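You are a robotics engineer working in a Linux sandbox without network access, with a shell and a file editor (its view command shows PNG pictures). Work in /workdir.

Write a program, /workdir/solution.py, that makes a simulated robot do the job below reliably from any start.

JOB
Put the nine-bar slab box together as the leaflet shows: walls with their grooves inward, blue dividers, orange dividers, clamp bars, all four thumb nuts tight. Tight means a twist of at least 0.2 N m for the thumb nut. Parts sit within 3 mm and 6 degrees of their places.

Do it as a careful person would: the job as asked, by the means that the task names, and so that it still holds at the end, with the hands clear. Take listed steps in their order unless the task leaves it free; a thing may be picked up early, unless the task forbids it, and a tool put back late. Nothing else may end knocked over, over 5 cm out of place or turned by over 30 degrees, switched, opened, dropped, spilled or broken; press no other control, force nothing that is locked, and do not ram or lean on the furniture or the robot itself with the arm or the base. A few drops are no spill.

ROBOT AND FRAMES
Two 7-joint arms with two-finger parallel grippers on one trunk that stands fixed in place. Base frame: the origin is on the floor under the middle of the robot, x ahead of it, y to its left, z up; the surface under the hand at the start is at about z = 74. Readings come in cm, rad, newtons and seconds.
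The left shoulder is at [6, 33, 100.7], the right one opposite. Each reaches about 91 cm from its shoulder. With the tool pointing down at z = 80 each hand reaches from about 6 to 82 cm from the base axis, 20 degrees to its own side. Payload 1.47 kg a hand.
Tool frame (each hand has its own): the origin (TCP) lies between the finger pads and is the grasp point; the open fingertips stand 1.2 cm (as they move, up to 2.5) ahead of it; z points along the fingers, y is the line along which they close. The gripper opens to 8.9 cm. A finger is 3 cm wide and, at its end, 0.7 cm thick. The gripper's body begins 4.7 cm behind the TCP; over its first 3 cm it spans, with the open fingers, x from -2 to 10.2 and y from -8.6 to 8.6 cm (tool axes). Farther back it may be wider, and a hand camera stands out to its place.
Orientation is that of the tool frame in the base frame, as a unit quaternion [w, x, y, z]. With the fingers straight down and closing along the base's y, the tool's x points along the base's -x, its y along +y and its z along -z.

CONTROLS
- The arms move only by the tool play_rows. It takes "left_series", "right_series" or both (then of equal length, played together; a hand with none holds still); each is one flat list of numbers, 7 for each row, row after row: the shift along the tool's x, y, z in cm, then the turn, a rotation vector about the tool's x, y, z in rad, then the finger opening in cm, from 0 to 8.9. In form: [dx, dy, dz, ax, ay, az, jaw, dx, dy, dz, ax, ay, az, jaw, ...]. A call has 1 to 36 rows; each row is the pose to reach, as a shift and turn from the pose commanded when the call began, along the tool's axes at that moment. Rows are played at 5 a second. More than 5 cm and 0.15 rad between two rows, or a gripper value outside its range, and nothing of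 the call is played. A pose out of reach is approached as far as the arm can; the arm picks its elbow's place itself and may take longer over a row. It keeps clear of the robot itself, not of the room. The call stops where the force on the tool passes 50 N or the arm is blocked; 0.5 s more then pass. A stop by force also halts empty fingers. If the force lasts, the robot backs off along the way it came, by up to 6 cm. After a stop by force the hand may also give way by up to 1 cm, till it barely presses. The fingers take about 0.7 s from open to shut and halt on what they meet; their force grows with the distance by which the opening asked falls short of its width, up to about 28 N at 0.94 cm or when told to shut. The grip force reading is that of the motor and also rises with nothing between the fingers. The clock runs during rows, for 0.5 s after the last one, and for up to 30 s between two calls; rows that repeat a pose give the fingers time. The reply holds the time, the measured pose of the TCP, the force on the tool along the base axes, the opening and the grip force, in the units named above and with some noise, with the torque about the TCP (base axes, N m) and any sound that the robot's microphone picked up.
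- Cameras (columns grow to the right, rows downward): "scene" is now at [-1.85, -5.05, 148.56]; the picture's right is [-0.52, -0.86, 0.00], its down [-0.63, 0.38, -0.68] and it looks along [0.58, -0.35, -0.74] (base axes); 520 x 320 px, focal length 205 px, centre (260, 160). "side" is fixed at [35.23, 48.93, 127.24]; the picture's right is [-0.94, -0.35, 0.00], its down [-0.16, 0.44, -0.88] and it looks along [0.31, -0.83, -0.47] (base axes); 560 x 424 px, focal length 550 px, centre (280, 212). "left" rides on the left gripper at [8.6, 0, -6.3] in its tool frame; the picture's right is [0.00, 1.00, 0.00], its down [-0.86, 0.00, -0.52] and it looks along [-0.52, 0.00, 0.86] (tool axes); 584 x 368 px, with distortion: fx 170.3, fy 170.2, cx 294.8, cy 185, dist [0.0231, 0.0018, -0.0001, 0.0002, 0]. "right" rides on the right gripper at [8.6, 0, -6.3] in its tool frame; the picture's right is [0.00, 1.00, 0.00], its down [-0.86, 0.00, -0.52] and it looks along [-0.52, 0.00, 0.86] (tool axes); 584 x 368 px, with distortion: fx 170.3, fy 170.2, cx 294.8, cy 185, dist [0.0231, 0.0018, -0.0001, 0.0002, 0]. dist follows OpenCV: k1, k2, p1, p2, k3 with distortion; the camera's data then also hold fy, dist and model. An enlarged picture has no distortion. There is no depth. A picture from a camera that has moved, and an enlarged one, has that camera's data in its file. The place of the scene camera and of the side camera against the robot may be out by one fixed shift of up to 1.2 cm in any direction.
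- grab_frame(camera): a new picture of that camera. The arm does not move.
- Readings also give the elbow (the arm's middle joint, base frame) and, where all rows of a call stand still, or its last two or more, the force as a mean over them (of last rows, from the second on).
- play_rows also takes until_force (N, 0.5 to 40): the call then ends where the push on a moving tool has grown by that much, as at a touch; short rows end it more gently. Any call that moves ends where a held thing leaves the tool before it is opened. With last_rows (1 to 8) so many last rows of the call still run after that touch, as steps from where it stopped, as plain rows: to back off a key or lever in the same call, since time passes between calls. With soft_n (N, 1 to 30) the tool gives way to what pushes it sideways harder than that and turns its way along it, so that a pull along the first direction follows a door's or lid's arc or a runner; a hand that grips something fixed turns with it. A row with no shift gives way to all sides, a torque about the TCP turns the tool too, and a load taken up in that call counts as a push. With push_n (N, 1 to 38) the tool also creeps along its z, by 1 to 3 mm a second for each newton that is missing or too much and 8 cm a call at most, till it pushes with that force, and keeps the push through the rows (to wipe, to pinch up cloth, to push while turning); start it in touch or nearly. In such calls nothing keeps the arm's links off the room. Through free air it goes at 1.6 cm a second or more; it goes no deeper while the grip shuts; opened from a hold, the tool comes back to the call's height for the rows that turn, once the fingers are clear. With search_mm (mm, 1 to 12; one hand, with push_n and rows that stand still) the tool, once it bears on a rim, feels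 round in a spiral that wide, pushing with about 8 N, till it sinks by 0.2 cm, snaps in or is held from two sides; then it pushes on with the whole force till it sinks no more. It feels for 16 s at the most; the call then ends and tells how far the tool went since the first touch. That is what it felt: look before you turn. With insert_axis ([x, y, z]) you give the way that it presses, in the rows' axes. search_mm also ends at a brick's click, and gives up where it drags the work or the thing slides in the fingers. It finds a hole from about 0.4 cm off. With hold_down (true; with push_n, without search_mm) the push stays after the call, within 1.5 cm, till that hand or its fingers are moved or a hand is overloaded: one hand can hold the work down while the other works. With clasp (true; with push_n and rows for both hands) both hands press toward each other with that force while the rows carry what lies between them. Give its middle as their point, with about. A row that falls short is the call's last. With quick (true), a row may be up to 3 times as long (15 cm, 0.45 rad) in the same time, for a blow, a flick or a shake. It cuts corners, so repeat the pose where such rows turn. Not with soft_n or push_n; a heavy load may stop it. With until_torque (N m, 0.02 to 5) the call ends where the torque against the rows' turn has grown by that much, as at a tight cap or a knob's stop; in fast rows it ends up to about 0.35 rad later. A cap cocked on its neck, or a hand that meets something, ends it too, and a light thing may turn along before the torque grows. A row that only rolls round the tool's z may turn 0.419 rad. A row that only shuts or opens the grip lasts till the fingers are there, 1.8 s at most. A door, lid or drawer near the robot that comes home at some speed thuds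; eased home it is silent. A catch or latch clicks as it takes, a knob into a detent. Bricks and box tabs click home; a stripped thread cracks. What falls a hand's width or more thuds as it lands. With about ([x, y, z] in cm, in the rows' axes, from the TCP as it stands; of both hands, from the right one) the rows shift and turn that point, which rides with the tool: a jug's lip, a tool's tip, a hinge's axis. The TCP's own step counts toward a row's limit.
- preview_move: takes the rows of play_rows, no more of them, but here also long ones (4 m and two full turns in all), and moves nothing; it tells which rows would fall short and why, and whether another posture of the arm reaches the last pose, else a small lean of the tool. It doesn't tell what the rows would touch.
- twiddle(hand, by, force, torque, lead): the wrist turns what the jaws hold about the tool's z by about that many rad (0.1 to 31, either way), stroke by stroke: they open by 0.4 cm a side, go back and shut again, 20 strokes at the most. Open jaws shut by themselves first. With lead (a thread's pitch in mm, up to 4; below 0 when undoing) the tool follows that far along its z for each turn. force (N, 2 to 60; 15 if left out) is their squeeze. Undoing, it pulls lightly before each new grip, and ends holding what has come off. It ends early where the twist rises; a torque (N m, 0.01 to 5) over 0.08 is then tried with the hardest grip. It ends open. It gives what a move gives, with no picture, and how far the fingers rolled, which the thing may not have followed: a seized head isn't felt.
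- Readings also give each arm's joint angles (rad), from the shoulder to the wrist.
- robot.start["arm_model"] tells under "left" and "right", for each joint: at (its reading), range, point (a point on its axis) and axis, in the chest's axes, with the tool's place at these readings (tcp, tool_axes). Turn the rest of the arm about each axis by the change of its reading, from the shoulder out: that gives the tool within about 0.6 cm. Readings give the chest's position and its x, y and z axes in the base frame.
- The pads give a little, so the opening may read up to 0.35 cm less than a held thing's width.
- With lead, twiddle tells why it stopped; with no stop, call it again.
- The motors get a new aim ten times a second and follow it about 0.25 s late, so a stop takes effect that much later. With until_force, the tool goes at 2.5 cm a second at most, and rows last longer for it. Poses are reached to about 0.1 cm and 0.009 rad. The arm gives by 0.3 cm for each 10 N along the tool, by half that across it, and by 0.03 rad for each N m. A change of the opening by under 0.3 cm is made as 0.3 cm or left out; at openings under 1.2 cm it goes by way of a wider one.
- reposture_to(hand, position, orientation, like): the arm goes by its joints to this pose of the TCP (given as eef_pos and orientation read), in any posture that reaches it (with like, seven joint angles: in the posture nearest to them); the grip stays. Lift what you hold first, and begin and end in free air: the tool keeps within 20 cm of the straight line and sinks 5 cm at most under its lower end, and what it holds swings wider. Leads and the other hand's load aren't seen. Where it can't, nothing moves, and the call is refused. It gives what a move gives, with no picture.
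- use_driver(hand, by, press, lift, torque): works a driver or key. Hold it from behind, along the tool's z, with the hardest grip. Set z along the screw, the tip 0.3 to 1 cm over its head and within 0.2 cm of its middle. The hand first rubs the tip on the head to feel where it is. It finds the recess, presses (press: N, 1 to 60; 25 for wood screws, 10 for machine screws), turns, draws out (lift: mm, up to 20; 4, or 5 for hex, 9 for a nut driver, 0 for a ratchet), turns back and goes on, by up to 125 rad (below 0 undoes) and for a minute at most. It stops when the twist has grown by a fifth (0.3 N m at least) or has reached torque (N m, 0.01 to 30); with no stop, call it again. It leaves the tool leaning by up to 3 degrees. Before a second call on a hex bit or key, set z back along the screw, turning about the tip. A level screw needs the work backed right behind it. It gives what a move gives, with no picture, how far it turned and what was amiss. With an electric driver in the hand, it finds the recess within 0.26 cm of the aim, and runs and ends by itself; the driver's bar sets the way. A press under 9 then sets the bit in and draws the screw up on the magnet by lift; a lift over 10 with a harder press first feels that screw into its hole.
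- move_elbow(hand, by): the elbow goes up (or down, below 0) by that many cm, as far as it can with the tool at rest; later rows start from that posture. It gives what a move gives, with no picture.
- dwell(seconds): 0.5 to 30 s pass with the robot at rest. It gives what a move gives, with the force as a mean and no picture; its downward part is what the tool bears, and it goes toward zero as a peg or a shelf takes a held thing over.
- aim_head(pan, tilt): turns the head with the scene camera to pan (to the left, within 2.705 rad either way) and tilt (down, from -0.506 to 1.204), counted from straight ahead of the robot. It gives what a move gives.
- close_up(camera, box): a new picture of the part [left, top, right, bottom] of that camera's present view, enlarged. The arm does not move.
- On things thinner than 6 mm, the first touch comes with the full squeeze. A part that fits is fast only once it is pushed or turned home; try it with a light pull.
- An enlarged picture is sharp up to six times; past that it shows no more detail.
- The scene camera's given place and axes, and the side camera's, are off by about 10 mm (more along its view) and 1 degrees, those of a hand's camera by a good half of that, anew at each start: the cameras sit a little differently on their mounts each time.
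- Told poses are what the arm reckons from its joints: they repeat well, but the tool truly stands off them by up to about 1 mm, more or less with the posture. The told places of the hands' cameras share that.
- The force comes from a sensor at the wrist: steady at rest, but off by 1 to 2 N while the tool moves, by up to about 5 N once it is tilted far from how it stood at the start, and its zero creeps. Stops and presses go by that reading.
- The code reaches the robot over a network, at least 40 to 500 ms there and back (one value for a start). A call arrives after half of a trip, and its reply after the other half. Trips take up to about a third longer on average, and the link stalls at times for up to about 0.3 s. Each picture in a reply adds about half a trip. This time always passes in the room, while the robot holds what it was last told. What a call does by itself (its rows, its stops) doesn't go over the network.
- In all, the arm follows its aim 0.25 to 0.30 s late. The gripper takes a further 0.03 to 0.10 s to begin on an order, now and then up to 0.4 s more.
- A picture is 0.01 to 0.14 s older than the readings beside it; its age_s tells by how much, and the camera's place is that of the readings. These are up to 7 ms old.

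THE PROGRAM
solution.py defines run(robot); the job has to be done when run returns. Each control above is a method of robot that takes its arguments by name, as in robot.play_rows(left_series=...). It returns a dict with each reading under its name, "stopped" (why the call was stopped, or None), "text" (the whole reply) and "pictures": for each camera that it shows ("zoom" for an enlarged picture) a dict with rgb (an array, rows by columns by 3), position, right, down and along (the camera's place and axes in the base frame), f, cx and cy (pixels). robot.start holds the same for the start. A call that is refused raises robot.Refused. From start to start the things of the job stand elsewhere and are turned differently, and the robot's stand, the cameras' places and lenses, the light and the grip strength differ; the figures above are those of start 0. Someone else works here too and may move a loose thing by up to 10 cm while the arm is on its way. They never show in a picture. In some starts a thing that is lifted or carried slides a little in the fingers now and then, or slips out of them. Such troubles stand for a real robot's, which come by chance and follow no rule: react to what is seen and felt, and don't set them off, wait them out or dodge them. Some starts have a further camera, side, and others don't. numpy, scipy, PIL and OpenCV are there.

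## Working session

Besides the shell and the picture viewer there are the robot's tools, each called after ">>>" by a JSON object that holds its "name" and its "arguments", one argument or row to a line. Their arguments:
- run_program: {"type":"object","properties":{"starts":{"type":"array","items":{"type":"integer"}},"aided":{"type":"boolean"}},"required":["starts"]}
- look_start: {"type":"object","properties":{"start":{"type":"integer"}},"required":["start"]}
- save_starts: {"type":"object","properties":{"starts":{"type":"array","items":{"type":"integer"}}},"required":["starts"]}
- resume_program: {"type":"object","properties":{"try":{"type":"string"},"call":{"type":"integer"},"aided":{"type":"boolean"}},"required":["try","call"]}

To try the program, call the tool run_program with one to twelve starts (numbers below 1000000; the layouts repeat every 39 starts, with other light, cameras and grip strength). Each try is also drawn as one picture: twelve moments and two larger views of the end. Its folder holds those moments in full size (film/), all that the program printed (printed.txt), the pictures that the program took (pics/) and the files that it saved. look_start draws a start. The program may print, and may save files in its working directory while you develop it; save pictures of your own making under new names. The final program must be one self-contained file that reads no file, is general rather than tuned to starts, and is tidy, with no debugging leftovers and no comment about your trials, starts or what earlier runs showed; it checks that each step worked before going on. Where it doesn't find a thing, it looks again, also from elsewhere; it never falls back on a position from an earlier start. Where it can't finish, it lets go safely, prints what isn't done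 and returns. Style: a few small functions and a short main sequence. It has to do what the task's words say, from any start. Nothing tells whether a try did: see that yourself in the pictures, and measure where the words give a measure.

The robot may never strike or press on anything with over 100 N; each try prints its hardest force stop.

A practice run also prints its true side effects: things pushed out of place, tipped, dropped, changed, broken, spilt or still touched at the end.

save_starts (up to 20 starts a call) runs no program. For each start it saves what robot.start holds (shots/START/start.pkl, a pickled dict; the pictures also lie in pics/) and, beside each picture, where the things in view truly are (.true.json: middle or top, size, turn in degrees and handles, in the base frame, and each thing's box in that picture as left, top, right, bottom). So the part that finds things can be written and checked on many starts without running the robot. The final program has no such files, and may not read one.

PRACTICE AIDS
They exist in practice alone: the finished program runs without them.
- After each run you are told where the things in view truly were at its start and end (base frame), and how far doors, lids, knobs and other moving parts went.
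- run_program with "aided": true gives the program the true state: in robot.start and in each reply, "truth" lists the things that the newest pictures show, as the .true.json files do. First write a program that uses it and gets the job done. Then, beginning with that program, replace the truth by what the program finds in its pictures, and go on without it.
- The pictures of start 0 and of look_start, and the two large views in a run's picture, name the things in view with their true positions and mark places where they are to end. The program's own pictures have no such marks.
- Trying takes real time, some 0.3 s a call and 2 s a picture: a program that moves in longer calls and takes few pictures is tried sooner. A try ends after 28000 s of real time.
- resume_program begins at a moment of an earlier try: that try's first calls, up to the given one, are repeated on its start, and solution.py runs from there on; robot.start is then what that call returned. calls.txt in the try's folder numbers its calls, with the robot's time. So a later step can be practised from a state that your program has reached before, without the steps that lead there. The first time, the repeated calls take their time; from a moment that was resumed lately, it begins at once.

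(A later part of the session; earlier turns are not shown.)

```bash
cd /workdir && ls && ls dev && wc -l dev/sol.py && sed -n 1,420p dev/sol.py
```

```text
dev
pics
runs
shots
solution.py
start0
__pycache__
an1.py
an2.py
an3.py
an4.py
base1.py
d.py
data.py
dr.py
drops1.py
ed.py
kin.py
lg
lib0.py
mont.py
mounts.pkl
pic.py
runner.py
short.py
sol.py
sol_018.py
sol_020.py
spy.py
stub.py
t1.py
t10.py
t2.py
t3.py
t4.py
t5.py
t6.py
t7.py
t8.py
t9.py
truths.py
v.py
vt.py
813 dev/sol.py
"""Puts the nine-bar slab box together. Lengths are in cm; poses are 4 x 4 matrices in the base frame."""
from contextlib import suppress
from itertools import combinations, islice, product

import cv2
import numpy as np
from numpy.linalg import inv, norm
from scipy.ndimage import center_of_mass, maximum_filter
from scipy.optimize import least_squares
from scipy.spatial.transform import Rotation

TABLE = 74.0
CRUISE = TABLE + 15.5
CELL = 0.2
PLAY = 1.4
TIP = 2.4
SEEN = 0.38
SURVEY = [(46, -14, -1), (61, -10, -1), (64, -50, -1), (48, -48, -1), (48, -48, 1), (64, -50, 1), (61, -10, 1), (46, -14, 1)]
NUDGES = [(0, 0, 0, 0)] + [size * sign * np.array(way) for size in (0.18, 0.36)
                           for way in ((0, 1, 0, 0), (1, 0, 0, 0), (0, 0, 0, 0.1)) for sign in (1, -1)]
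QUARTER = np.pi / 2
CORNERS = [(1, -1), (1, 1), (-1, -1), (-1, 1)]


class Stuck(Exception):
    """A step could not be done."""


class Dropped(Exception):
    """The fingers no longer hold their part."""


# ---------------------------------------------------------------- geometry

def frame(x=0, y=0, z=0, yaw=0, pitch=0, roll=0):
    pose = np.eye(4)
    pose[:3, :3] = Rotation.from_euler("ZYX", [yaw, pitch, roll]).as_matrix()
    pose[:3, 3] = x, y, z
    return pose


def from_axes(axes, origin):
    return np.vstack([np.transpose([*axes, origin]), [0, 0, 0, 1]])


def coords(pose):
    return np.r_[pose[:3, 3], Rotation.from_matrix(pose[:3, :3]).as_euler("ZYX")]


def downward(x=0, y=0, z=0, yaw=0, lean=0):
    """A tool pose with the fingers down, the camera on the side `yaw`, leaning out toward that side."""
    return frame(x, y, z, yaw, -lean, np.pi)


def at_height(pose, z):
    return frame(z=z - pose[2, 3]) @ pose


def apply(pose, points):
    return np.asarray(points) @ pose[:3, :3].T + pose[:3, 3]


def wrap(angle):
    return (angle + np.pi) % (2 * np.pi) - np.pi


def level_grid(x0, x1, y0, y1, z, step):
    return np.stack(np.broadcast_arrays(np.arange(x0, x1, step)[:, None], np.arange(y0, y1, step), z), -1)


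def as_blocks(rows):
    """Rows (x0, x1, y0, y1, z0, z1) as an array of lower and upper bounds."""
    return np.sort(np.reshape([row[:6] for row in rows], (-1, 3, 2)))


def hidden(eye, points, pose, blocks):
    """Which points the blocks at that pose hide from the eye."""
    eye, points = apply(inv(pose), eye), apply(inv(pose), points)
    reach = (blocks - eye[:, None]) / (points - eye + 1e-9)[:, None, :, None]
    enter, leave = reach.min(3).max(2), reach.max(3).min(2)
    return ((enter < leave) & (enter < 0.985) & (leave > 0)).any(1)


def distances(points, blocks):
    return norm(points[:, None] - points[:, None].clip(blocks[..., 0], blocks[..., 1]), axis=2)


def clearance(points, pose, blocks):
    """The least distance from the points to the blocks at that pose."""
    return distances(apply(inv(pose), points), blocks).min(initial=99)


def gripper_blocks(gap):
    half = gap / 2 + 0.03
    return as_blocks([(x0, x1, side * y0, side * y1, z0, z1) for side in (1, -1) for x0, x1, y0, y1, z0, z1 in (
        (-1.1, 1.1, half, half + 0.8, -2, 2.6), (-1.6, 1.6, half, half + 1.7, -2.2, 0.5),
        (-1.6, 1.9, half / 2 + 0.3, half + 2.8, -4.7, -2.2), (-4, 3.9, 0, 6.5, -12, -4.7))])


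# ---------------------------------------------------------------- the parts

def block_edges(block):
    """The twelve edges of a block, each as a row of points."""
    (x0, x1), (y0, y1), (z0, z1) = as_blocks([block])[0]
    bottom, top = ([(x0 + dx, y0 + dy, z), (x1 - dx, y0 + dy, z), (x1 - dx, y1 - dy, z), (x0 + dx, y1 - dy, z)]
                   for dx, dy, z in ((0, 0, z0), (*block[6:], z1)))
    ends = [(ring[k - 1], ring[k]) for ring in (bottom, top) for k in range(4)] + [(p, (*p[:2], z1 - 0.4)) for p in bottom]
    return [np.linspace(a, b, int(2 * norm(np.subtract(a, b))) + 3) for a, b in ends]


class Kind:
    """A part's shape about its middle, its tint against the table, and how far the fingertips go down its sides.

    A block is (x0, x1, y0, y1, z0, z1, chamfer in x, chamfer in y); a circle on the top is (x, radius)."""

    def __init__(self, name, blocks, tint, bite=0.0, circles=(), symmetry=2):
        self.name, self.blocks, self.tint, self.bite = name, as_blocks(blocks), tint, bite
        self.half, self.round = self.blocks[..., 1].max(0), symmetry > 2
        self.turns = [frame(yaw=2 * np.pi * k / symmetry) for k in range(symmetry)]
        lines = [line for block in blocks for line in block_edges(block) if not self.round]
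        for x, radius in circles:
            turn = np.linspace(0, 2 * np.pi, int(9 + 20 * radius))
            lines.append(radius * np.c_[np.cos(turn), np.sin(turn), 0 * turn] + [x, 0, self.half[2]])
        strokes = np.concatenate([np.stack([line[:-1], line[1:]], 1) for line in lines])
        self.strokes = strokes[(distances(strokes.mean(1), self.blocks) < 0.12).sum(1) == 1]


class Thing:
    def __init__(self, kind, pose):
        self.kind, self.pose = kind, pose

    @property
    def points(self):
        return apply(self.pose, self.kind.strokes.mean(1))


def wall(name, half, groove):
    panels = ((0.48 - half, -groove - 0.2), (0.2 - groove, groove - 0.2), (groove + 0.2, half - 0.48))
    blocks = [(-half, half, 0, 0.6, -2.5, 2.5, 0, 0.1)] + [(*span, -0.6, 0, -2.5, 2.5, 0.19, 0) for span in panels]
    return Kind(name, blocks, (0, 0.5, 0.5), 2.7, symmetry=1)


def divider(name, half, slot, side, tint):
    """A divider with two slots in its upper (side 1) or lower (side -1) half."""
    tongues = ((-half, -slot - 0.2), (0.2 - slot, slot - 0.2), (slot + 0.2, half))
    blocks = [(-half, half, -0.15, 0.15, 0, -2.45 * side, 0, 0.06)] + [(*span, -0.15, 0.15, 0, 2.45 * side, 0.1, 0.06) for span in tongues]
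    return Kind(name, blocks[::-side], tint, 2.7)


BASE = Kind("base", [(-11.7, 11.7, -9.6, 9.6, -0.6, 0.6, 0, 0)]
            + [(9.3 * i, 11.5 * i, 7.2 * j, 9.4 * j, 0.6, 5.6, 0, 0) for i, j in CORNERS], (-2, 0, 1.5))
LONG, SHORT = wall("long wall", 9.75, 3.15), wall("short wall", 7.65, 2.45)
BLUE = divider("blue divider", 9.8, 3.15, 1, (-0.5, 0, 0.5))
ORANGE = divider("orange divider", 7.7, 2.45, -1, (0.6, 0, -0.4))
BAR = Kind("clamp bar", [(-11.7, 11.7, -1.1, 1.1, -0.5, 0.5, 0, 0)], (-0.5, -0.5, 0), 0.75, [(10.6, 0.4), (-10.6, 0.4)])
NUT = Kind("thumb nut", [(-1.3, 1.3, -1.3, 1.3, -0.6, 0.6, 0, 0)], (0, 1, -1), 0.95, [(0, 1.25), (0, 0.33)], 24)
RACK = Kind("rack", [(4.35 * side, 5.95 * side, -10.1, 4.9, 0, 2.2, 0, 0) for side in (1, -1)]
            + [(-4.35, 4.35, y, y + 1, 0, 0.6, 0, 0) for y in (-10.1, 3.9)], (0.6, 0, -0.4))

SLOTS = [(BLUE, 0), (ORANGE, 3.5), (SHORT, -4), (LONG, -8.3)]
LEAFLET = [(LONG, frame(0, 7.8, 3.1)), (LONG, frame(0, -7.8, 3.1, np.pi)),
           *[(SHORT, frame(9.9 * side, 0, 3.1, -QUARTER * side)) for side in (1, -1)],
           *[(BLUE, frame(0, 2.45 * side, 3.05)) for side in (1, -1)],
           *[(ORANGE, frame(3.15 * side, 0, 3.05, QUARTER)) for side in (1, -1)],
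           *[(BAR, frame(0, 8.5 * side, 6.1)) for side in (-1, 1)],
           *[(NUT, frame(10.6 * i, 8.5 * j, 7.2)) for i, j in CORNERS]]


# ---------------------------------------------------------------- seeing

class View:
    """A hand camera's picture, with the tool pose it was taken from and the (pose, blocks) that stood before the lens."""

    def __init__(self, picture, tool, mount, screens):
        self.image = np.float32(picture["rgb"])
        self.focal = picture["f"], picture.get("fy", picture["f"])
        self.centre = picture["cx"] - 0.5, picture["cy"] - 0.5
        self.dist = picture.get("dist", [0] * 4)[:4]
        self.tool, self.mount, self.screens = tool, mount, screens

    @property
    def pose(self):
        return self.tool @ self.mount

    def project(self, points):
        local = apply(inv(self.pose), points)
        flat = local[..., :2] / np.maximum(local[..., 2:], 0.1)
        k1, k2, p1, p2 = self.dist
        r2 = (flat ** 2).sum(-1, keepdims=True)
        return (flat * (1 + r2 * (k1 + r2 * k2) + 2 * flat @ [[p2], [p1]]) + r2 * [p2, p1]) * self.focal + self.centre

    def sees(self, points, things=()):
        pixels = self.project(points)
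        seen = np.all((pixels > 3) & (pixels < np.array(self.image.shape[1::-1]) - 4), -1)
        for pose, blocks in self.screens + [(thing.pose, thing.kind.blocks) for thing in things]:
            seen[seen] = ~hidden(self.pose[:3, 3], points[seen], pose, blocks)
        return seen

    def sample(self, pixels):
        return cv2.remap(self.image, np.float32(pixels), None, cv2.INTER_CUBIC, borderMode=cv2.BORDER_REPLICATE)

    def plan(self, grid):
        """The picture laid flat on a level grid of points, and where that is valid."""
        coarse = grid[::4, ::4]
        rays = coarse - self.pose[:3, 3]
        valid = self.sees(coarse) & (norm(rays[..., :2], axis=2) < -1.5 * rays[..., 2])
        return self.sample(self.project(grid)).clip(0), cv2.resize(np.float32(valid), grid.shape[1::-1]) > 0.99


def grain_matches(views, search):
    """Pairs of (tool pose, camera ray) that show the same patch of the table's grain."""
    step, half = 0.15, 16
    grid, edge = level_grid(22, 86, -80, 20, TABLE, step), half + search
    plans = []
    for view in views:
        image, valid = view.plan(grid)
        grey = np.log(image.mean(2) + 20)
        grain = np.tanh(8 * (cv2.GaussianBlur(grey, None, 1) - cv2.GaussianBlur(grey, None, 4)))
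        plans.append((view, grain * valid, cv2.erode(np.uint8(valid), np.ones((2 * half, 2 * half)))))
    for (one, grain1, valid1), (two, grain2, valid2) in combinations(plans, 2):
        for i, j in 24 * np.argwhere((valid1 & valid2)[edge:-edge:24, edge:-edge:24]) + edge:
            score = cv2.matchTemplate(grain2[i - edge:i + edge, j - edge:j + edge],
                                      grain1[i - half:i + half, j - half:j + half], cv2.TM_CCOEFF_NORMED)
            if score.max() > 0.6:
                offset = step * (np.array(center_of_mass((score / score.max() - 0.75).clip(0))) - search)
                yield ((one.tool, two.tool),
                       (apply(inv(one.pose), grid[i, j]), apply(inv(two.pose), grid[i, j] + [*offset, 0])))


def calibrate(views):
    """Finds how the camera really sits on the hand, by making the table's grain agree between the views."""
    def misfit(error):
        poses = tools @ mount @ frame(*error)
        ways = np.einsum("...ij,...j", poses[..., :3, :3], rays)
        spots = poses[..., :2, 3] + ways[..., :2] * ((TABLE - poses[..., 2, 3]) / ways[..., 2])[..., None]
        return (spots[:, 0] - spots[:, 1]).ravel()

    mount = views[0].mount
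    for search in (30, 8, 3):
        matches = list(grain_matches(views, search))
        if len(matches) < 50:
            raise Stuck("the table's grain can't be made out")
        tools, rays = map(np.array, zip(*matches))
        mount[:] = mount @ frame(*least_squares(misfit, np.zeros(6), loss="cauchy", f_scale=0.02 * search, x_scale="jac").x)


def edge_support(view, strokes, anchor, slack):
    """A function that tells, for small steps of the anchor, how well each stroke lies on an edge of the picture."""
    ends, middle = view.project(strokes), strokes.mean(1)
    along = ends[:, 1] - ends[:, 0]
    normal = along[:, ::-1] * [1, -1] / norm(along, axis=1)[:, None]
    moved = [view.project(apply(anchor @ frame(*nudge) @ inv(anchor), middle)) for nudge in 1e-4 * np.eye(6)]
    slope = 3e4 * ((moved - view.project(middle)) * normal).sum(2).T  # in thirds of a pixel
    width = int(min(2.5 * norm(slope * slack, axis=1).max(), 200)) + 12
    across = ends[:, :1] + np.arange(-width - 3, width + 4)[:, None] / 3 * normal[:, None]
    profile = np.mean([view.sample(across + part * along[:, None]) for part in (0.2, 0.4, 0.6, 0.8)], 0)
    rise = norm(profile[:, 6:] - profile[:, :-6], axis=2)
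    contrast = (rise == maximum_filter(rise, (1, 7))) * rise / (0.12 * norm(profile[:, 3:-3], axis=2) + 7)
    support = np.log1p(5 * cv2.GaussianBlur(contrast ** 2, (19, 1), 2))
    return lambda steps: np.take_along_axis(support, np.int32(slope @ steps.T + width + 0.5).clip(0, 2 * width), 1)


def fit(views, things, slack, others=()):
    """Moves the things, as one body, onto their edges in the views; tells what share of the edges was found.

    The slack is how far each coordinate of the first thing may be off."""
    slack, total, dice = np.add(slack, 1e-9), np.zeros(6), np.random.default_rng(0)
    for spreads in ((1, 1, 0.7, 0.5, 0.3, 0.2), (0.2, 0.1, 0.05, 0.02)):
        anchor, step = things[0].pose, np.zeros(6)
        strokes = np.concatenate([apply(thing.pose, thing.kind.strokes) for thing in things])
        seen = [(view, strokes[view.sees(strokes.mean(1), {*things, *others})]) for view in views]
        supports = [edge_support(view, part, anchor, slack * spreads[0]) for view, part in seen if len(part) > 5]
        if not supports:
            return 0.0
        for spread in spreads:
            steps = np.vstack([step, step + spread * slack * dice.normal(size=(1200, 6))])
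            support = np.concatenate([each(steps) for each in supports])
            best = np.argmax(support.sum(0) - norm((total + steps) / slack, axis=1) ** 2)
            step = steps[best]
        total += step
        shift(things, anchor @ frame(*step))
    return 1 - np.exp(-support[:, best]).mean()


def shift(things, pose):
    """Gives the first thing this pose, and takes the others along."""
    change = pose @ inv(things[0].pose)
    for thing in things:
        thing.pose = change @ thing.pose


def mosaic(views, z):
    """A level grid of points, and the views' median colour there as a log ratio to the table's."""
    grid = level_grid(22, 98, -86, 22, z, CELL)
    plans = [np.ma.array(np.log(image + 15), mask=np.dstack([~valid] * 3)) for image, valid in (view.plan(grid) for view in views)]
    image = np.ma.median(np.ma.stack(plans), 0)
    return grid, np.float32((image - np.ma.median(image, (0, 1))).filled(0))


def candidates(views, kind, z, count):
    """The poses at that height where the mosaic looks most like the kind's top, each with its score."""
    top = kind.blocks[0, 2, 1]
    grid, image = mosaic(views, z + top)
    feature = image @ np.float32(kind.tint)
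    size = CELL * int((norm(kind.half[:2]) + 2) / CELL)
    around, yaws = level_grid(-size, size + 0.01, -size, size + 0.01, 0, CELL), np.arange(1 if kind.round else 60) * np.pi / 60
    scores = []
    for yaw in yaws:
        local = abs(apply(frame(yaw=-yaw), around))
        outside = norm(local, axis=2) - kind.half[0] if kind.round else (local - kind.half)[..., :2].max(2)
        inner, mean, square = (cv2.filter2D(feature ** power, -1, mask / mask.sum())
                               for power, mask in ((1, outside < 0.1), (1, outside < 1.3), (2, outside < 1.3)))
        share = (outside < 0.1).sum() / (outside < 1.3).sum()
        scores.append((inner - mean) * np.sqrt(share / (1 - share) / (square - mean ** 2 + 0.01)))
    best = np.max(scores, 0)
    peaks = sorted(map(tuple, np.argwhere(best == maximum_filter(best, 13))), key=lambda cell: -best[cell])
    return [(best[cell], frame(*grid[cell][:2], z, yaws[np.argmax([score[cell] for score in scores])])) for cell in peaks[:count]]


def tumbled(views, kind, near, others):
    """Poses in any attitude, not far from `near`, whose outline has the kind's tint inside and not outside; each with its score."""
    def likeness(trials):
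        points = pairs @ Rotation.from_euler("ZYX", trials[:, 3:]).inv().as_matrix() + trials[:, None, :3]
        steps = (cv2.remap(feature, np.float32(view.project(points)), None, cv2.INTER_NEAREST, borderValue=np.nan)
                 for view, feature in zip(views, features))
        return np.mean([np.nan_to_num(np.tanh(4 * (step[:, ::2] - step[:, 1::2]))).mean(1) for step in steps], 0)

    across = np.eye(3)[1 + kind.half[1:].argmax()]
    rim = [(np.array([x, 0, 0]) + way, way) for x in np.linspace(-0.9, 0.9, 6) for way in (across, -across)]
    rim += [(y * across + way, way) for y in (-0.5, 0.5) for way in np.outer((1, -1), (1, 0, 0))]
    features = [cv2.blur(np.log(view.image + 15) @ np.float32(kind.tint), (3, 3)) for view in views]
    for (view, feature), other in product(zip(views, features), others):
        if other.kind.tint == kind.tint and other.kind is not RACK:
            cv2.fillConvexPoly(feature, cv2.convexHull(np.int32(view.project(other.points).clip(-2000, 2000))), np.nan)
    dice, spread = np.random.default_rng(0), np.array([5, 5, 2.5, 0.35, 0.15, 1.5])
    trials = [*near[:2, 3], TABLE + 3.5, coords(near)[3], 0, 0] + spread * dice.normal(size=(30000, 6))
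    for scale in 0.75 ** np.arange(12):
        pairs = np.array([kind.half * point + way * side * (0.4 + 0.7 * scale) for point, way in rim for side in (-1, 1)])
        scores = likeness(trials).reshape(40, -1)
        best = trials.reshape(40, -1, 6)[range(40), scores.argmax(1)]
        jitter = scale * dice.normal(size=(40, 60, 6)) * np.linspace(0, [1.5, 1.5, 1.5, 0.15, 0.15, 0.6], 60)
        trials = (best[:, None] + jitter).reshape(-1, 6)
    return [(scores[k].max(), frame(*best[k])) for k in np.argsort(-scores.max(1))]


def find(views, group, known):
    """Puts the group where the views show it best, apart from the other known things; tells whether they show it."""
    first, others = group[0], [thing for thing in known if thing not in group]
    trials = [(0.42 if first.kind.round else 0.18, first.pose)]
    for likeness, pose in candidates(views, first.kind, first.pose[2, 3], 8 if first.kind.round else 4):
        if all(clearance(pose[None, :3, 3], other.pose, other.kind.blocks) > 1 for other in others):
            for flip in (0, np.pi):
                shift(group, pose @ frame(yaw=flip))
                trials.append((likeness * fit(views, group, (0.5, 0.5, 0, 0.03, 0, 0), others), first.pose))
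    _, pose = max(trials, key=lambda trial: trial[0])
    shift(group, pose)
    return pose is not trials[0][1]


# ---------------------------------------------------------------- moving

class Arm:
    """One arm; `aim` is its commanded tool pose."""

    def __init__(self, robot, hand):
        start = robot.start
        self.robot, self.hand, self.reply = robot, hand, start
        self.model = start["arm_model"][hand]
        self.chest = from_axes(start["chest axes"], start["chest position"])
        self.shoulder = apply(self.chest, self.model["point"][1])
        self.aim, self.jaw, self.held = self.pose, 8.9, None
        camera = start["pictures"][hand]
        self.mount = inv(self.pose) @ from_axes([camera[key] for key in ("right", "down", "along")], camera["position"])

    def reading(self, name):
        return np.array(self.reply[f"{self.hand}_{name}"])

    @property
    def pose(self):
        turn = Rotation.from_quat(np.roll(self.reading("orientation"), -1))
        return from_axes(turn.as_matrix().T, self.reading("eef_pos"))

    @property
    def gap(self):
        return float(self.reading("finger_gap"))

    def call(self, control, **arguments):
        self.reply = getattr(self.robot, control)(**arguments)
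        stopped = self.reply["stopped"]
        if stopped and "measured" in stopped or "out of reach" in self.reply["text"]:
            self.aim = self.pose
        if self.held and self.gap < 0.12:
            self.held = None
            raise Dropped
        return stopped

    def forward(self, angles):
        """The tool pose and the joints' places at these joint angles."""
        pose, places = self.chest, []
        for point, axis, turn in zip(self.model["point"], self.model["axis"], angles - self.model["at"]):
            places.append(apply(pose, point))
            spin = cv2.Rodrigues(np.multiply(axis, turn / norm(axis)))[0]
            pose = pose @ from_axes(spin.T, point - spin @ point)
        return pose @ from_axes(self.model["tool_axes"], self.model["tcp"]), np.array(places)

    def posture(self, pose):
        """Joint angles for a tool pose, with the elbow up and swung toward the trunk, away from the furniture."""
        def misfit(angles):
            tool, places = self.forward(angles)
            elbow, wrist = places[[3, 5]] - self.shoulder
            left = np.cross([0, 0, 1], wrist)
            swivel = np.arctan2(elbow @ left, elbow @ np.cross(wrist, left) / norm(wrist))
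            return np.r_[((tool - pose)[:3] * [20, 20, 20, 1]).ravel(), 5 * (swivel - wanted)]

        bearing, tuck = self.bearing(pose), np.interp(-coords(pose)[4], [0.2, 0.5], [self.hand == "right", 0])
        wanted, swing = (tuck * np.interp(self.radius(pose), [36, 48, 65], row) for row in ([0.7, 0.42, 0.42], [2.1, 1.3, 0.65]))
        sense = np.sign(self.model["axis"][0][2]) ** np.arange(1, 8)
        guess = sense * [bearing + swing, 0.6, -swing, 1.8, wanted, 1, bearing - coords(pose)[3]]
        return wrap(least_squares(misfit, guess, max_nfev=30).x)
```

```bash
cd /workdir && sed -n 420,900p dev/sol.py
```

```text
    def bearing(self, pose):
        return np.arctan2(*(pose[:3, 3] - self.shoulder)[1::-1])

    def radius(self, pose):
        return norm((pose[:3, 3] - self.shoulder)[:2])

    def twist(self, pose):
        """How far the wrist is rolled from its middle at that tool pose."""
        return abs(wrap(coords(pose)[3] - self.bearing(pose)))

    def reaches(self, pose):
        axis = pose[:3, 2]
        wrists = [at_height(pose, z)[:3, 3] - 24.7 * axis - self.shoulder for z in (pose[2, 3], CRUISE)]
        return np.hypot(norm(np.cross(wrists, axis), axis=1) - 7.6, wrists @ axis).max() < 63.6 and self.twist(pose) < 2.4

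    def travel(self, goal):
        """Goes through free air by the joints, in stages short enough that a load neither dips nor swings wide."""
        start = self.reading("joint angles")
        angles = self.posture(goal)
        halfway, middle = self.forward((start + angles) / 2)[0], (coords(self.aim) + coords(goal)) / 2
        straight = downward(*middle[:3], coords(halfway)[3], -middle[4])
        stray = apply(halfway, [(10, 0, 4), (-10, 0, 4)]) - apply(straight, [(10, 0, 4), (-10, 0, 4)])
        low = middle[2] + stray[:, 2].min() < min(middle[2], CRUISE) - 0.8
        if (low or norm(stray[:, :2], axis=1).max() > 5) and norm((goal - self.aim)[:3] * [10, 10, 10, 1]) > 8:
            self.travel(straight)
            return self.travel(goal)
        if self.call("reposture_to", hand=self.hand, position=goal[:3, 3].tolist(), like=angles.tolist(),
                     orientation=np.roll(Rotation.from_matrix(goal[:3, :3]).as_quat(), 1).tolist()):
            raise Stuck("the arm met something on its way")
        self.aim = goal

    def rest(self):
        self.travel(downward(44, 1.2 * self.shoulder[1], TABLE + 32))

    def move(self, goal, step=4.0, **limits):
        """Goes straight to a nearby pose; tells why it was stopped, if it was."""
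        start, change = self.aim, inv(self.aim) @ goal
        row = np.r_[change[:3, 3], Rotation.from_matrix(change[:3, :3]).as_rotvec()]
        count = min(int(max(norm(row[:3]) / step, norm(row[3:]) / 0.14)) + 1, 36)
        self.aim = goal
        stopped = self.play(np.linspace(0, row, count + 1)[1:], **limits)
        if stopped and "line" in stopped:
            way = (goal - start)[:3, 3]
            self.aim = frame(*way * ((self.pose - goal)[:3, 3] @ way) / (way @ way + 1e-9)) @ goal
        return stopped

    def play(self, rows, **limits):
        series = [float(value) for row in rows for value in (*row, self.jaw)]
        return self.call("play_rows", **{f"{self.hand}_series": series}, **limits)

    def grip(self, jaw):
        self.jaw, self.held = min(jaw, 8.9), None
        self.play([np.zeros(6)])

    def rise(self):
        if self.move(at_height(self.aim, max(self.aim[2, 3], CRUISE)), 2):
            raise Stuck("the hand can't be raised")

    def lower(self, goal, free):
        """Goes down to the goal, feeling its way from `free` cm over it; tells how far short it ended."""
        self.move(frame(z=free) @ goal, 2)
        self.move(goal, 0.5, until_force=6)
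        return self.pose[2, 3] - goal[2, 3]

    def push_at(self, pose):
        """Goes to a nearby pose; tells the upward force on the tool there."""
        self.move(pose, 2)
        return self.reading("ft_force")[2]

    def ease_in(self, goal, depth):
        """Lowers the held part into a seat that deep, shifting it where it catches at the mouth; tells whether it is home."""
        def over(height):
            return frame(z=height) @ level @ frame(*nudges[0]) @ inv(level) @ goal

        level, nudges = frame(*coords(goal)[:4]), list(NUDGES)
        unloaded = self.push_at(over(depth + 1.3))
        for height in np.arange(depth + 0.9, depth - 0.7, -0.25):
            while self.push_at(over(height)) > unloaded + 1.6:
                self.move(over(height + 0.5))
                del nudges[0]
                if not nudges:
                    return False
                self.move(over(height + 0.5))
        return self.lower(over(-0.3), height + 0.3) < 1.5

    def release(self):
        self.grip(self.gap + PLAY)
        self.rise()

    def withdraw(self):
        """Sets down whatever the hand still holds, and takes the hand clear of the table."""
        if self.held:
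            self.held = None
            self.move(at_height(self.aim, TABLE + TIP), 0.5, until_force=4)
        self.release()
        self.rest()

    def screw(self, wrist, step=0.4, **limits):
        """Rolls the wrist toward that angle along a 1 mm thread; tells why it was stopped, if it was."""
        angle = np.clip(wrist - self.reading("joint angles")[6], -35 * step, 35 * step)
        row = np.array([0, 0, angle / (20 * np.pi), 0, 0, angle])
        self.aim = self.aim @ frame(z=row[2], yaw=angle)
        return self.play(np.linspace(0, row, int(abs(angle) / step) + 2)[1:], **limits)

    def look(self):
        self.call("dwell", seconds=0.5)
        screens = [(self.pose, gripper_blocks(self.gap))]
        if self.held:
            screens.append((self.pose @ self.held.pose, self.held.kind.blocks))
        return View(self.robot.grab_frame(camera=self.hand)["pictures"][self.hand], self.pose, self.mount, screens)

    def look_at(self, thing, yaw, lean=0.15):
        """Pictures of the thing from its two sides, with the hand leaning out as far as its reach needs."""
        views, bearing = [], self.bearing(thing.pose)
        for side in (-5, 5):
            poses = (frame(*thing.pose[:2, 3], TABLE + 6, bearing, -more) @ downward(0, 0, 0, yaw - bearing, lean) @ frame(-3, side, -13)
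                     for more in np.arange(0, 1.2, 0.03))
            self.travel(next(filter(self.reaches, (at_height(pose, max(pose[2, 3], CRUISE)) for pose in poses)), self.aim))
            views.append(self.look())
        return views


# ---------------------------------------------------------------- the job

class Job:
    """What is known of the table, and the steps that work on it. `box` is the base with the parts already in it."""

    def __init__(self, robot):
        self.arm, self.helper = Arm(robot, "right"), Arm(robot, "left")
        self.box, self.loose, self.clutter = [Thing(BASE, frame(z=TABLE + 0.6))], [], np.zeros((0, 3))
        self.base, self.racks = self.box[0], []

    @property
    def things(self):
        return self.box + self.loose + self.racks

    def obstacles(self, apart_from):
        return np.vstack([self.clutter, *[thing.points for thing in self.things if thing is not apart_from]])

    def get_ready(self):
        self.helper.rest()
        self.arm.move(downward(44, -24, TABLE + 30, -2.6))

    def survey(self):
        views = []
        for x, y, side in SURVEY:
            self.arm.travel(downward(x, y, TABLE + 30, side * QUARTER))
            views.append(self.arm.look())
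        return views

    def take_stock(self):
        """Finds the base, the parts, and whatever else of colour lies about."""
        self.arm.grip(0)
        views = self.survey()
        calibrate(views)
        if not find(views, self.box, []):
            raise Stuck("the base wasn't found")
        self.base.pose = max((self.base.pose @ turn for turn in BASE.turns), key=lambda pose: pose[1, 0])
        racks = [[Thing(kind, frame(0, y, TABLE + 0.6 + kind.half[2])) for kind, y in SLOTS] for _ in range(2)]
        for group in racks + [[Thing(kind, frame(z=TABLE + kind.half[2]))] for kind in [BAR] * 2 + [NUT] * 4]:
            if find(views, group, self.things):
                self.loose += group
        self.racks = [Thing(RACK, at_height(thing.pose, TABLE)) for thing in self.loose if thing.kind is BLUE]
        grid, image = mosaic(views, TABLE + 1)
        self.clutter = grid[::3, ::3][np.ptp(image[::3, ::3], axis=2) > 0.4]
        for nut in (thing for thing in self.loose if thing.kind is NUT):
            self.clutter = self.clutter[norm(self.clutter - nut.pose[:3, 3], axis=1) > 2.2]

    def locate(self, group, yaw, lean=0.15):
        """Measures where the group stands; if it has gone, searches the table for it and says no."""
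        views = self.arm.look_at(group[0], yaw, lean)
        if fit(views, group, (0.6, 0.3, 0, 0.02, 0, 0), self.things) > SEEN:
            return True
        if not find(self.survey(), group, self.things):
            self.loose = [thing for thing in self.loose if thing not in group]
        return False

    def locate_box(self, yaw, lean=0.15):
        if not any(self.locate(self.box, yaw, lean) for _ in range(3)):
            raise Stuck("the box can't be made out")

    def best_grip(self, thing):
        """The cost, arm and tool pose of the most upright grip that keeps clear of the neighbours."""
        kind, obstacles, options = thing.kind, self.obstacles(thing), []
        x, y, z, yaw = coords(thing.pose)[:4]
        for arm in (self.arm, self.helper):
            for turn in np.arange(0, 6.2, np.pi / (12 if kind.round else 1)):
                grips = (downward(x, y, z + kind.half[2] - kind.bite, yaw + turn, lean) @ frame(min(2 * lean, 1.1), 0, -TIP)
                         for lean in np.arange(0, 1.11, 0.05))
                for grip in islice(filter(arm.reaches, grips), 1):
                    room = clearance(obstacles, grip, gripper_blocks(2 * kind.half[1] + PLAY))
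                    options.append((4 * max(1.3 - room, 0) - 5 * coords(grip)[4] + 0.1 * arm.twist(grip), arm, grip))
            if options:
                return min(options, key=lambda option: option[0])
        raise Stuck(f"the {kind.name} is out of reach")

    def grasp(self, thing, arm, grip):
        """Closes the fingers on the thing; tells its pose in them."""
        width = 2 * thing.kind.half[1]
        arm.travel(at_height(grip, CRUISE))
        arm.grip(width + PLAY)
        if arm.lower(grip, thing.kind.bite + 2) > 0.3:
            raise Dropped
        arm.grip(0)
        if not 0.12 < arm.gap or abs(arm.gap - width) > 0.4:
            raise Dropped
        x, _, z = apply(inv(arm.pose), thing.pose[:3, 3])
        arm.held = Thing(thing.kind, from_axes((inv(grip) @ thing.pose)[:3, :3].T, (x, 0, z)))
        return arm.held.pose

    def free_spot(self, thing, arm, grip):
        """A tool pose that sets the thing down on bare table within easy reach."""
        obstacles, hold, (_, _, z, _, pitch, _) = self.obstacles(thing)[::3], inv(grip) @ thing.pose, coords(grip)

        def merit(tool):
            room = clearance(obstacles, tool @ hold, thing.kind.blocks)
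            return min(room, 5, apply(tool @ hold, thing.kind.strokes)[..., 0].min() - 26) - 0.02 * norm(tool - grip)

        spots = [frame(x, y, z) for x, y in product(range(34, 66, 3), range(-64, 4, 3))]
        tools = [downward(*spot[:3, 3], arm.bearing(spot) + turn, -pitch) for spot in spots if 31 < self.arm.radius(spot) < 66
                 for turn in ([0] if thing.kind.round else np.linspace(-QUARTER, QUARTER, 5))]
        return max(filter(arm.reaches, tools), key=merit)

    def set_aside(self, thing, arm, grip):
        spot = self.free_spot(thing, arm, grip)
        hold = self.grasp(thing, arm, grip)
        arm.rise()
        arm.travel(at_height(spot, CRUISE))
        arm.lower(spot, 2)
        thing.pose = spot @ hold

    def tool_for(self, kind, place, hold):
        return min((self.base.pose @ place @ turn @ inv(hold) for turn in kind.turns), key=self.arm.twist)

    def insert(self, kind, place, hold):
        """Brings the held part down into its place; tells whether it went in."""
        arm = self.arm
        for _ in range(3):
            arm.rise()
            _, _, _, yaw, pitch, _ = coords(self.tool_for(kind, place, hold))
            self.locate_box(yaw, -pitch)
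            goal = self.tool_for(kind, place, hold)
            arm.travel(at_height(goal, CRUISE))
            if self.start_nut(goal) if kind is NUT else arm.ease_in(goal, 2 if kind is BAR else 5) and self.box_stayed():
                return True
        arm.rise()
        return False

    def box_stayed(self):
        return fit([self.arm.look()], self.box, (0.15, 0.15, 0, 0.01, 0, 0), self.things) > SEEN

    def start_nut(self, goal):
        """Feels the held nut onto its stud and gives it a first turn; tells whether it then resists a light pull."""
        arm = self.arm
        unloaded = arm.push_at(frame(z=2.2) @ goal)
        arm.play(np.zeros((5, 6)), push_n=5, search_mm=5)
        arm.aim = arm.pose
        arm.screw(2.6, until_torque=0.15)
        started = arm.aim
        return any(arm.push_at(frame(z=lift) @ started) < unloaded - 2.5 for lift in np.arange(0.2, 1.5, 0.2))

    def regrip(self, seat, wrist):
        """Takes a new hold of a nut on its stud, with the wrist rolled to that angle."""
        arm = self.arm
        arm.grip(2 * NUT.half[1] + PLAY)
        arm.screw(wrist)
        arm.move(downward(*seat[:3, 3], coords(arm.aim)[3]))
        arm.grip(0)
        if arm.gap < 2:
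            raise Stuck("a thumb nut came off its stud")

    def tighten(self, place):
        """Runs a started nut down stroke by stroke, then twists it tight."""
        arm, hold = self.arm, inv(downward(z=TIP - 0.3))
        self.locate_box(0)
        seat = self.tool_for(NUT, place, hold)
        arm.travel(at_height(seat, CRUISE))
        arm.lower(seat, 3)
        for _ in range(14):
            self.regrip(seat, -2.6)
            if arm.screw(2.6, until_torque=0.15):
                break
        for torque in (0.3, 0.3, 0.27, 0.25, 0.23, 0.23, 0.22, 0.22):
            self.regrip(seat, 0)
            if arm.screw(2.6, 0.03, until_torque=torque):
                return
        raise Stuck("a thumb nut doesn't come tight")

    def press_home(self, thing):
        """Presses on the part with a fingertip; tells whether its top is at the right height."""
        arm = self.arm
        below = downward(*apply(thing.pose, (0, 0.35, thing.kind.half[2] + TIP - 0.8)), coords(arm.aim)[3])
        arm.travel(at_height(below, CRUISE))
        arm.grip(0)
        proud = arm.lower(below, 6) - 0.8
        arm.rise()
        thing.pose = frame(z=proud) @ thing.pose
        return abs(proud) < 0.35

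    def attempt(self, thing, place=None):
        """Tries once to bring the thing to its place in the box, or else to a free spot; tells whether it is in the box."""
        _, arm, grip = self.best_grip(thing)
        if not self.locate([thing], coords(grip)[3] if arm is self.arm else self.arm.bearing(grip)):
            return False
        _, arm, grip = self.best_grip(thing)
        if arm is self.helper:
            self.arm.rest()
        done = False
        try:
            if place is None or arm is self.helper or -coords(grip)[4] > (0.01 if thing.kind is NUT else 0.31):
                self.set_aside(thing, arm, grip)
            elif self.insert(thing.kind, place, self.grasp(thing, arm, grip)):
                done = True
            else:
                arm.travel(at_height(grip, CRUISE))
                arm.ease_in(grip, 2)
        except Dropped:
            pass
        arm.release()
        if arm is self.helper:
            arm.rest()
        if done and thing.kind is NUT:
            self.tighten(place)
            arm.release()
        if done:
            thing.pose = self.base.pose @ place
        return done and (self.press_home(thing) or True)

    def add(self, kind, place):
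        """Puts one part of that kind into its place."""
        def effort(thing):
            turn = coords(inv(thing.pose) @ self.base.pose @ place)[3]
            return self.best_grip(thing)[0] + 10 * abs(turn) * (kind is SHORT)

        for _ in range(8):
            spare = Thing(kind, frame(z=TABLE + kind.half[2]))
            if all(thing.kind is not kind for thing in self.loose) and find(self.survey(), [spare], self.things):
                self.loose.append(spare)
            thing = min((thing for thing in self.loose if thing.kind is kind), key=effort, default=None)
            if thing and self.attempt(thing, place):
                thing.pose = self.base.pose @ place
                self.loose.remove(thing)
                self.box.append(thing)
                return
        raise Stuck(f"no {kind.name} could be brought to its place")

    def make_room(self):
        """Clears the table for the base to come within the hand's upright reach; tells how far that is."""
        studs = [(self.base.pose @ place)[:2, 3] for kind, place in LEAFLET if kind is NUT]
        pull = max(norm(studs - self.arm.shoulder[:2], axis=1).max() - 68, 0)
        near = frame(-pull) @ self.base.pose
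        self.clutter = np.vstack([self.clutter, *apply(near, level_grid(-11.5, 12, -9.5, 10, 0, 1))])
        for thing in self.loose:
            for _ in range(5):
                if thing.kind in (BAR, NUT) and clearance(thing.points, near, BASE.blocks) < 2.5:
                    self.attempt(thing)
        return pull

    def slide_box(self, handle, by):
        """Slides the box away from the robot, holding it by one of its parts."""
        goal = self.base.pose[0, 3] + by
        for _ in range(3):
            self.locate_box(QUARTER)
            rest = goal - self.base.pose[0, 3]
            if abs(rest) < 1:
                return
            _, arm, grip = self.best_grip(handle)
            with suppress(Dropped):
                self.grasp(handle, arm, grip)
                arm.move(frame(rest) @ arm.aim, 0.5, until_force=30)
            shift(self.box, frame(*(arm.pose - grip)[:2, 3]) @ self.base.pose)
            arm.release()

    def assemble(self):
        self.get_ready()
        self.take_stock()
        pull = self.make_room()
        self.add(*LEAFLET[0])
        self.slide_box(self.box[1], -pull)
        for kind, place in LEAFLET[1:]:
            self.add(kind, place)
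        self.slide_box(self.box[10], pull)


def run(robot):
    job = Job(robot)
    try:
        job.assemble()
    except (Stuck, robot.Refused) as trouble:
        print(f"Stopped: {trouble}. Not fitted:", ", ".join(kind.name for kind, _ in LEAFLET[len(job.box) - 1:]) or "nothing")
    for arm in (job.helper, job.arm):
        with suppress(Stuck, robot.Refused):
            arm.withdraw()
```

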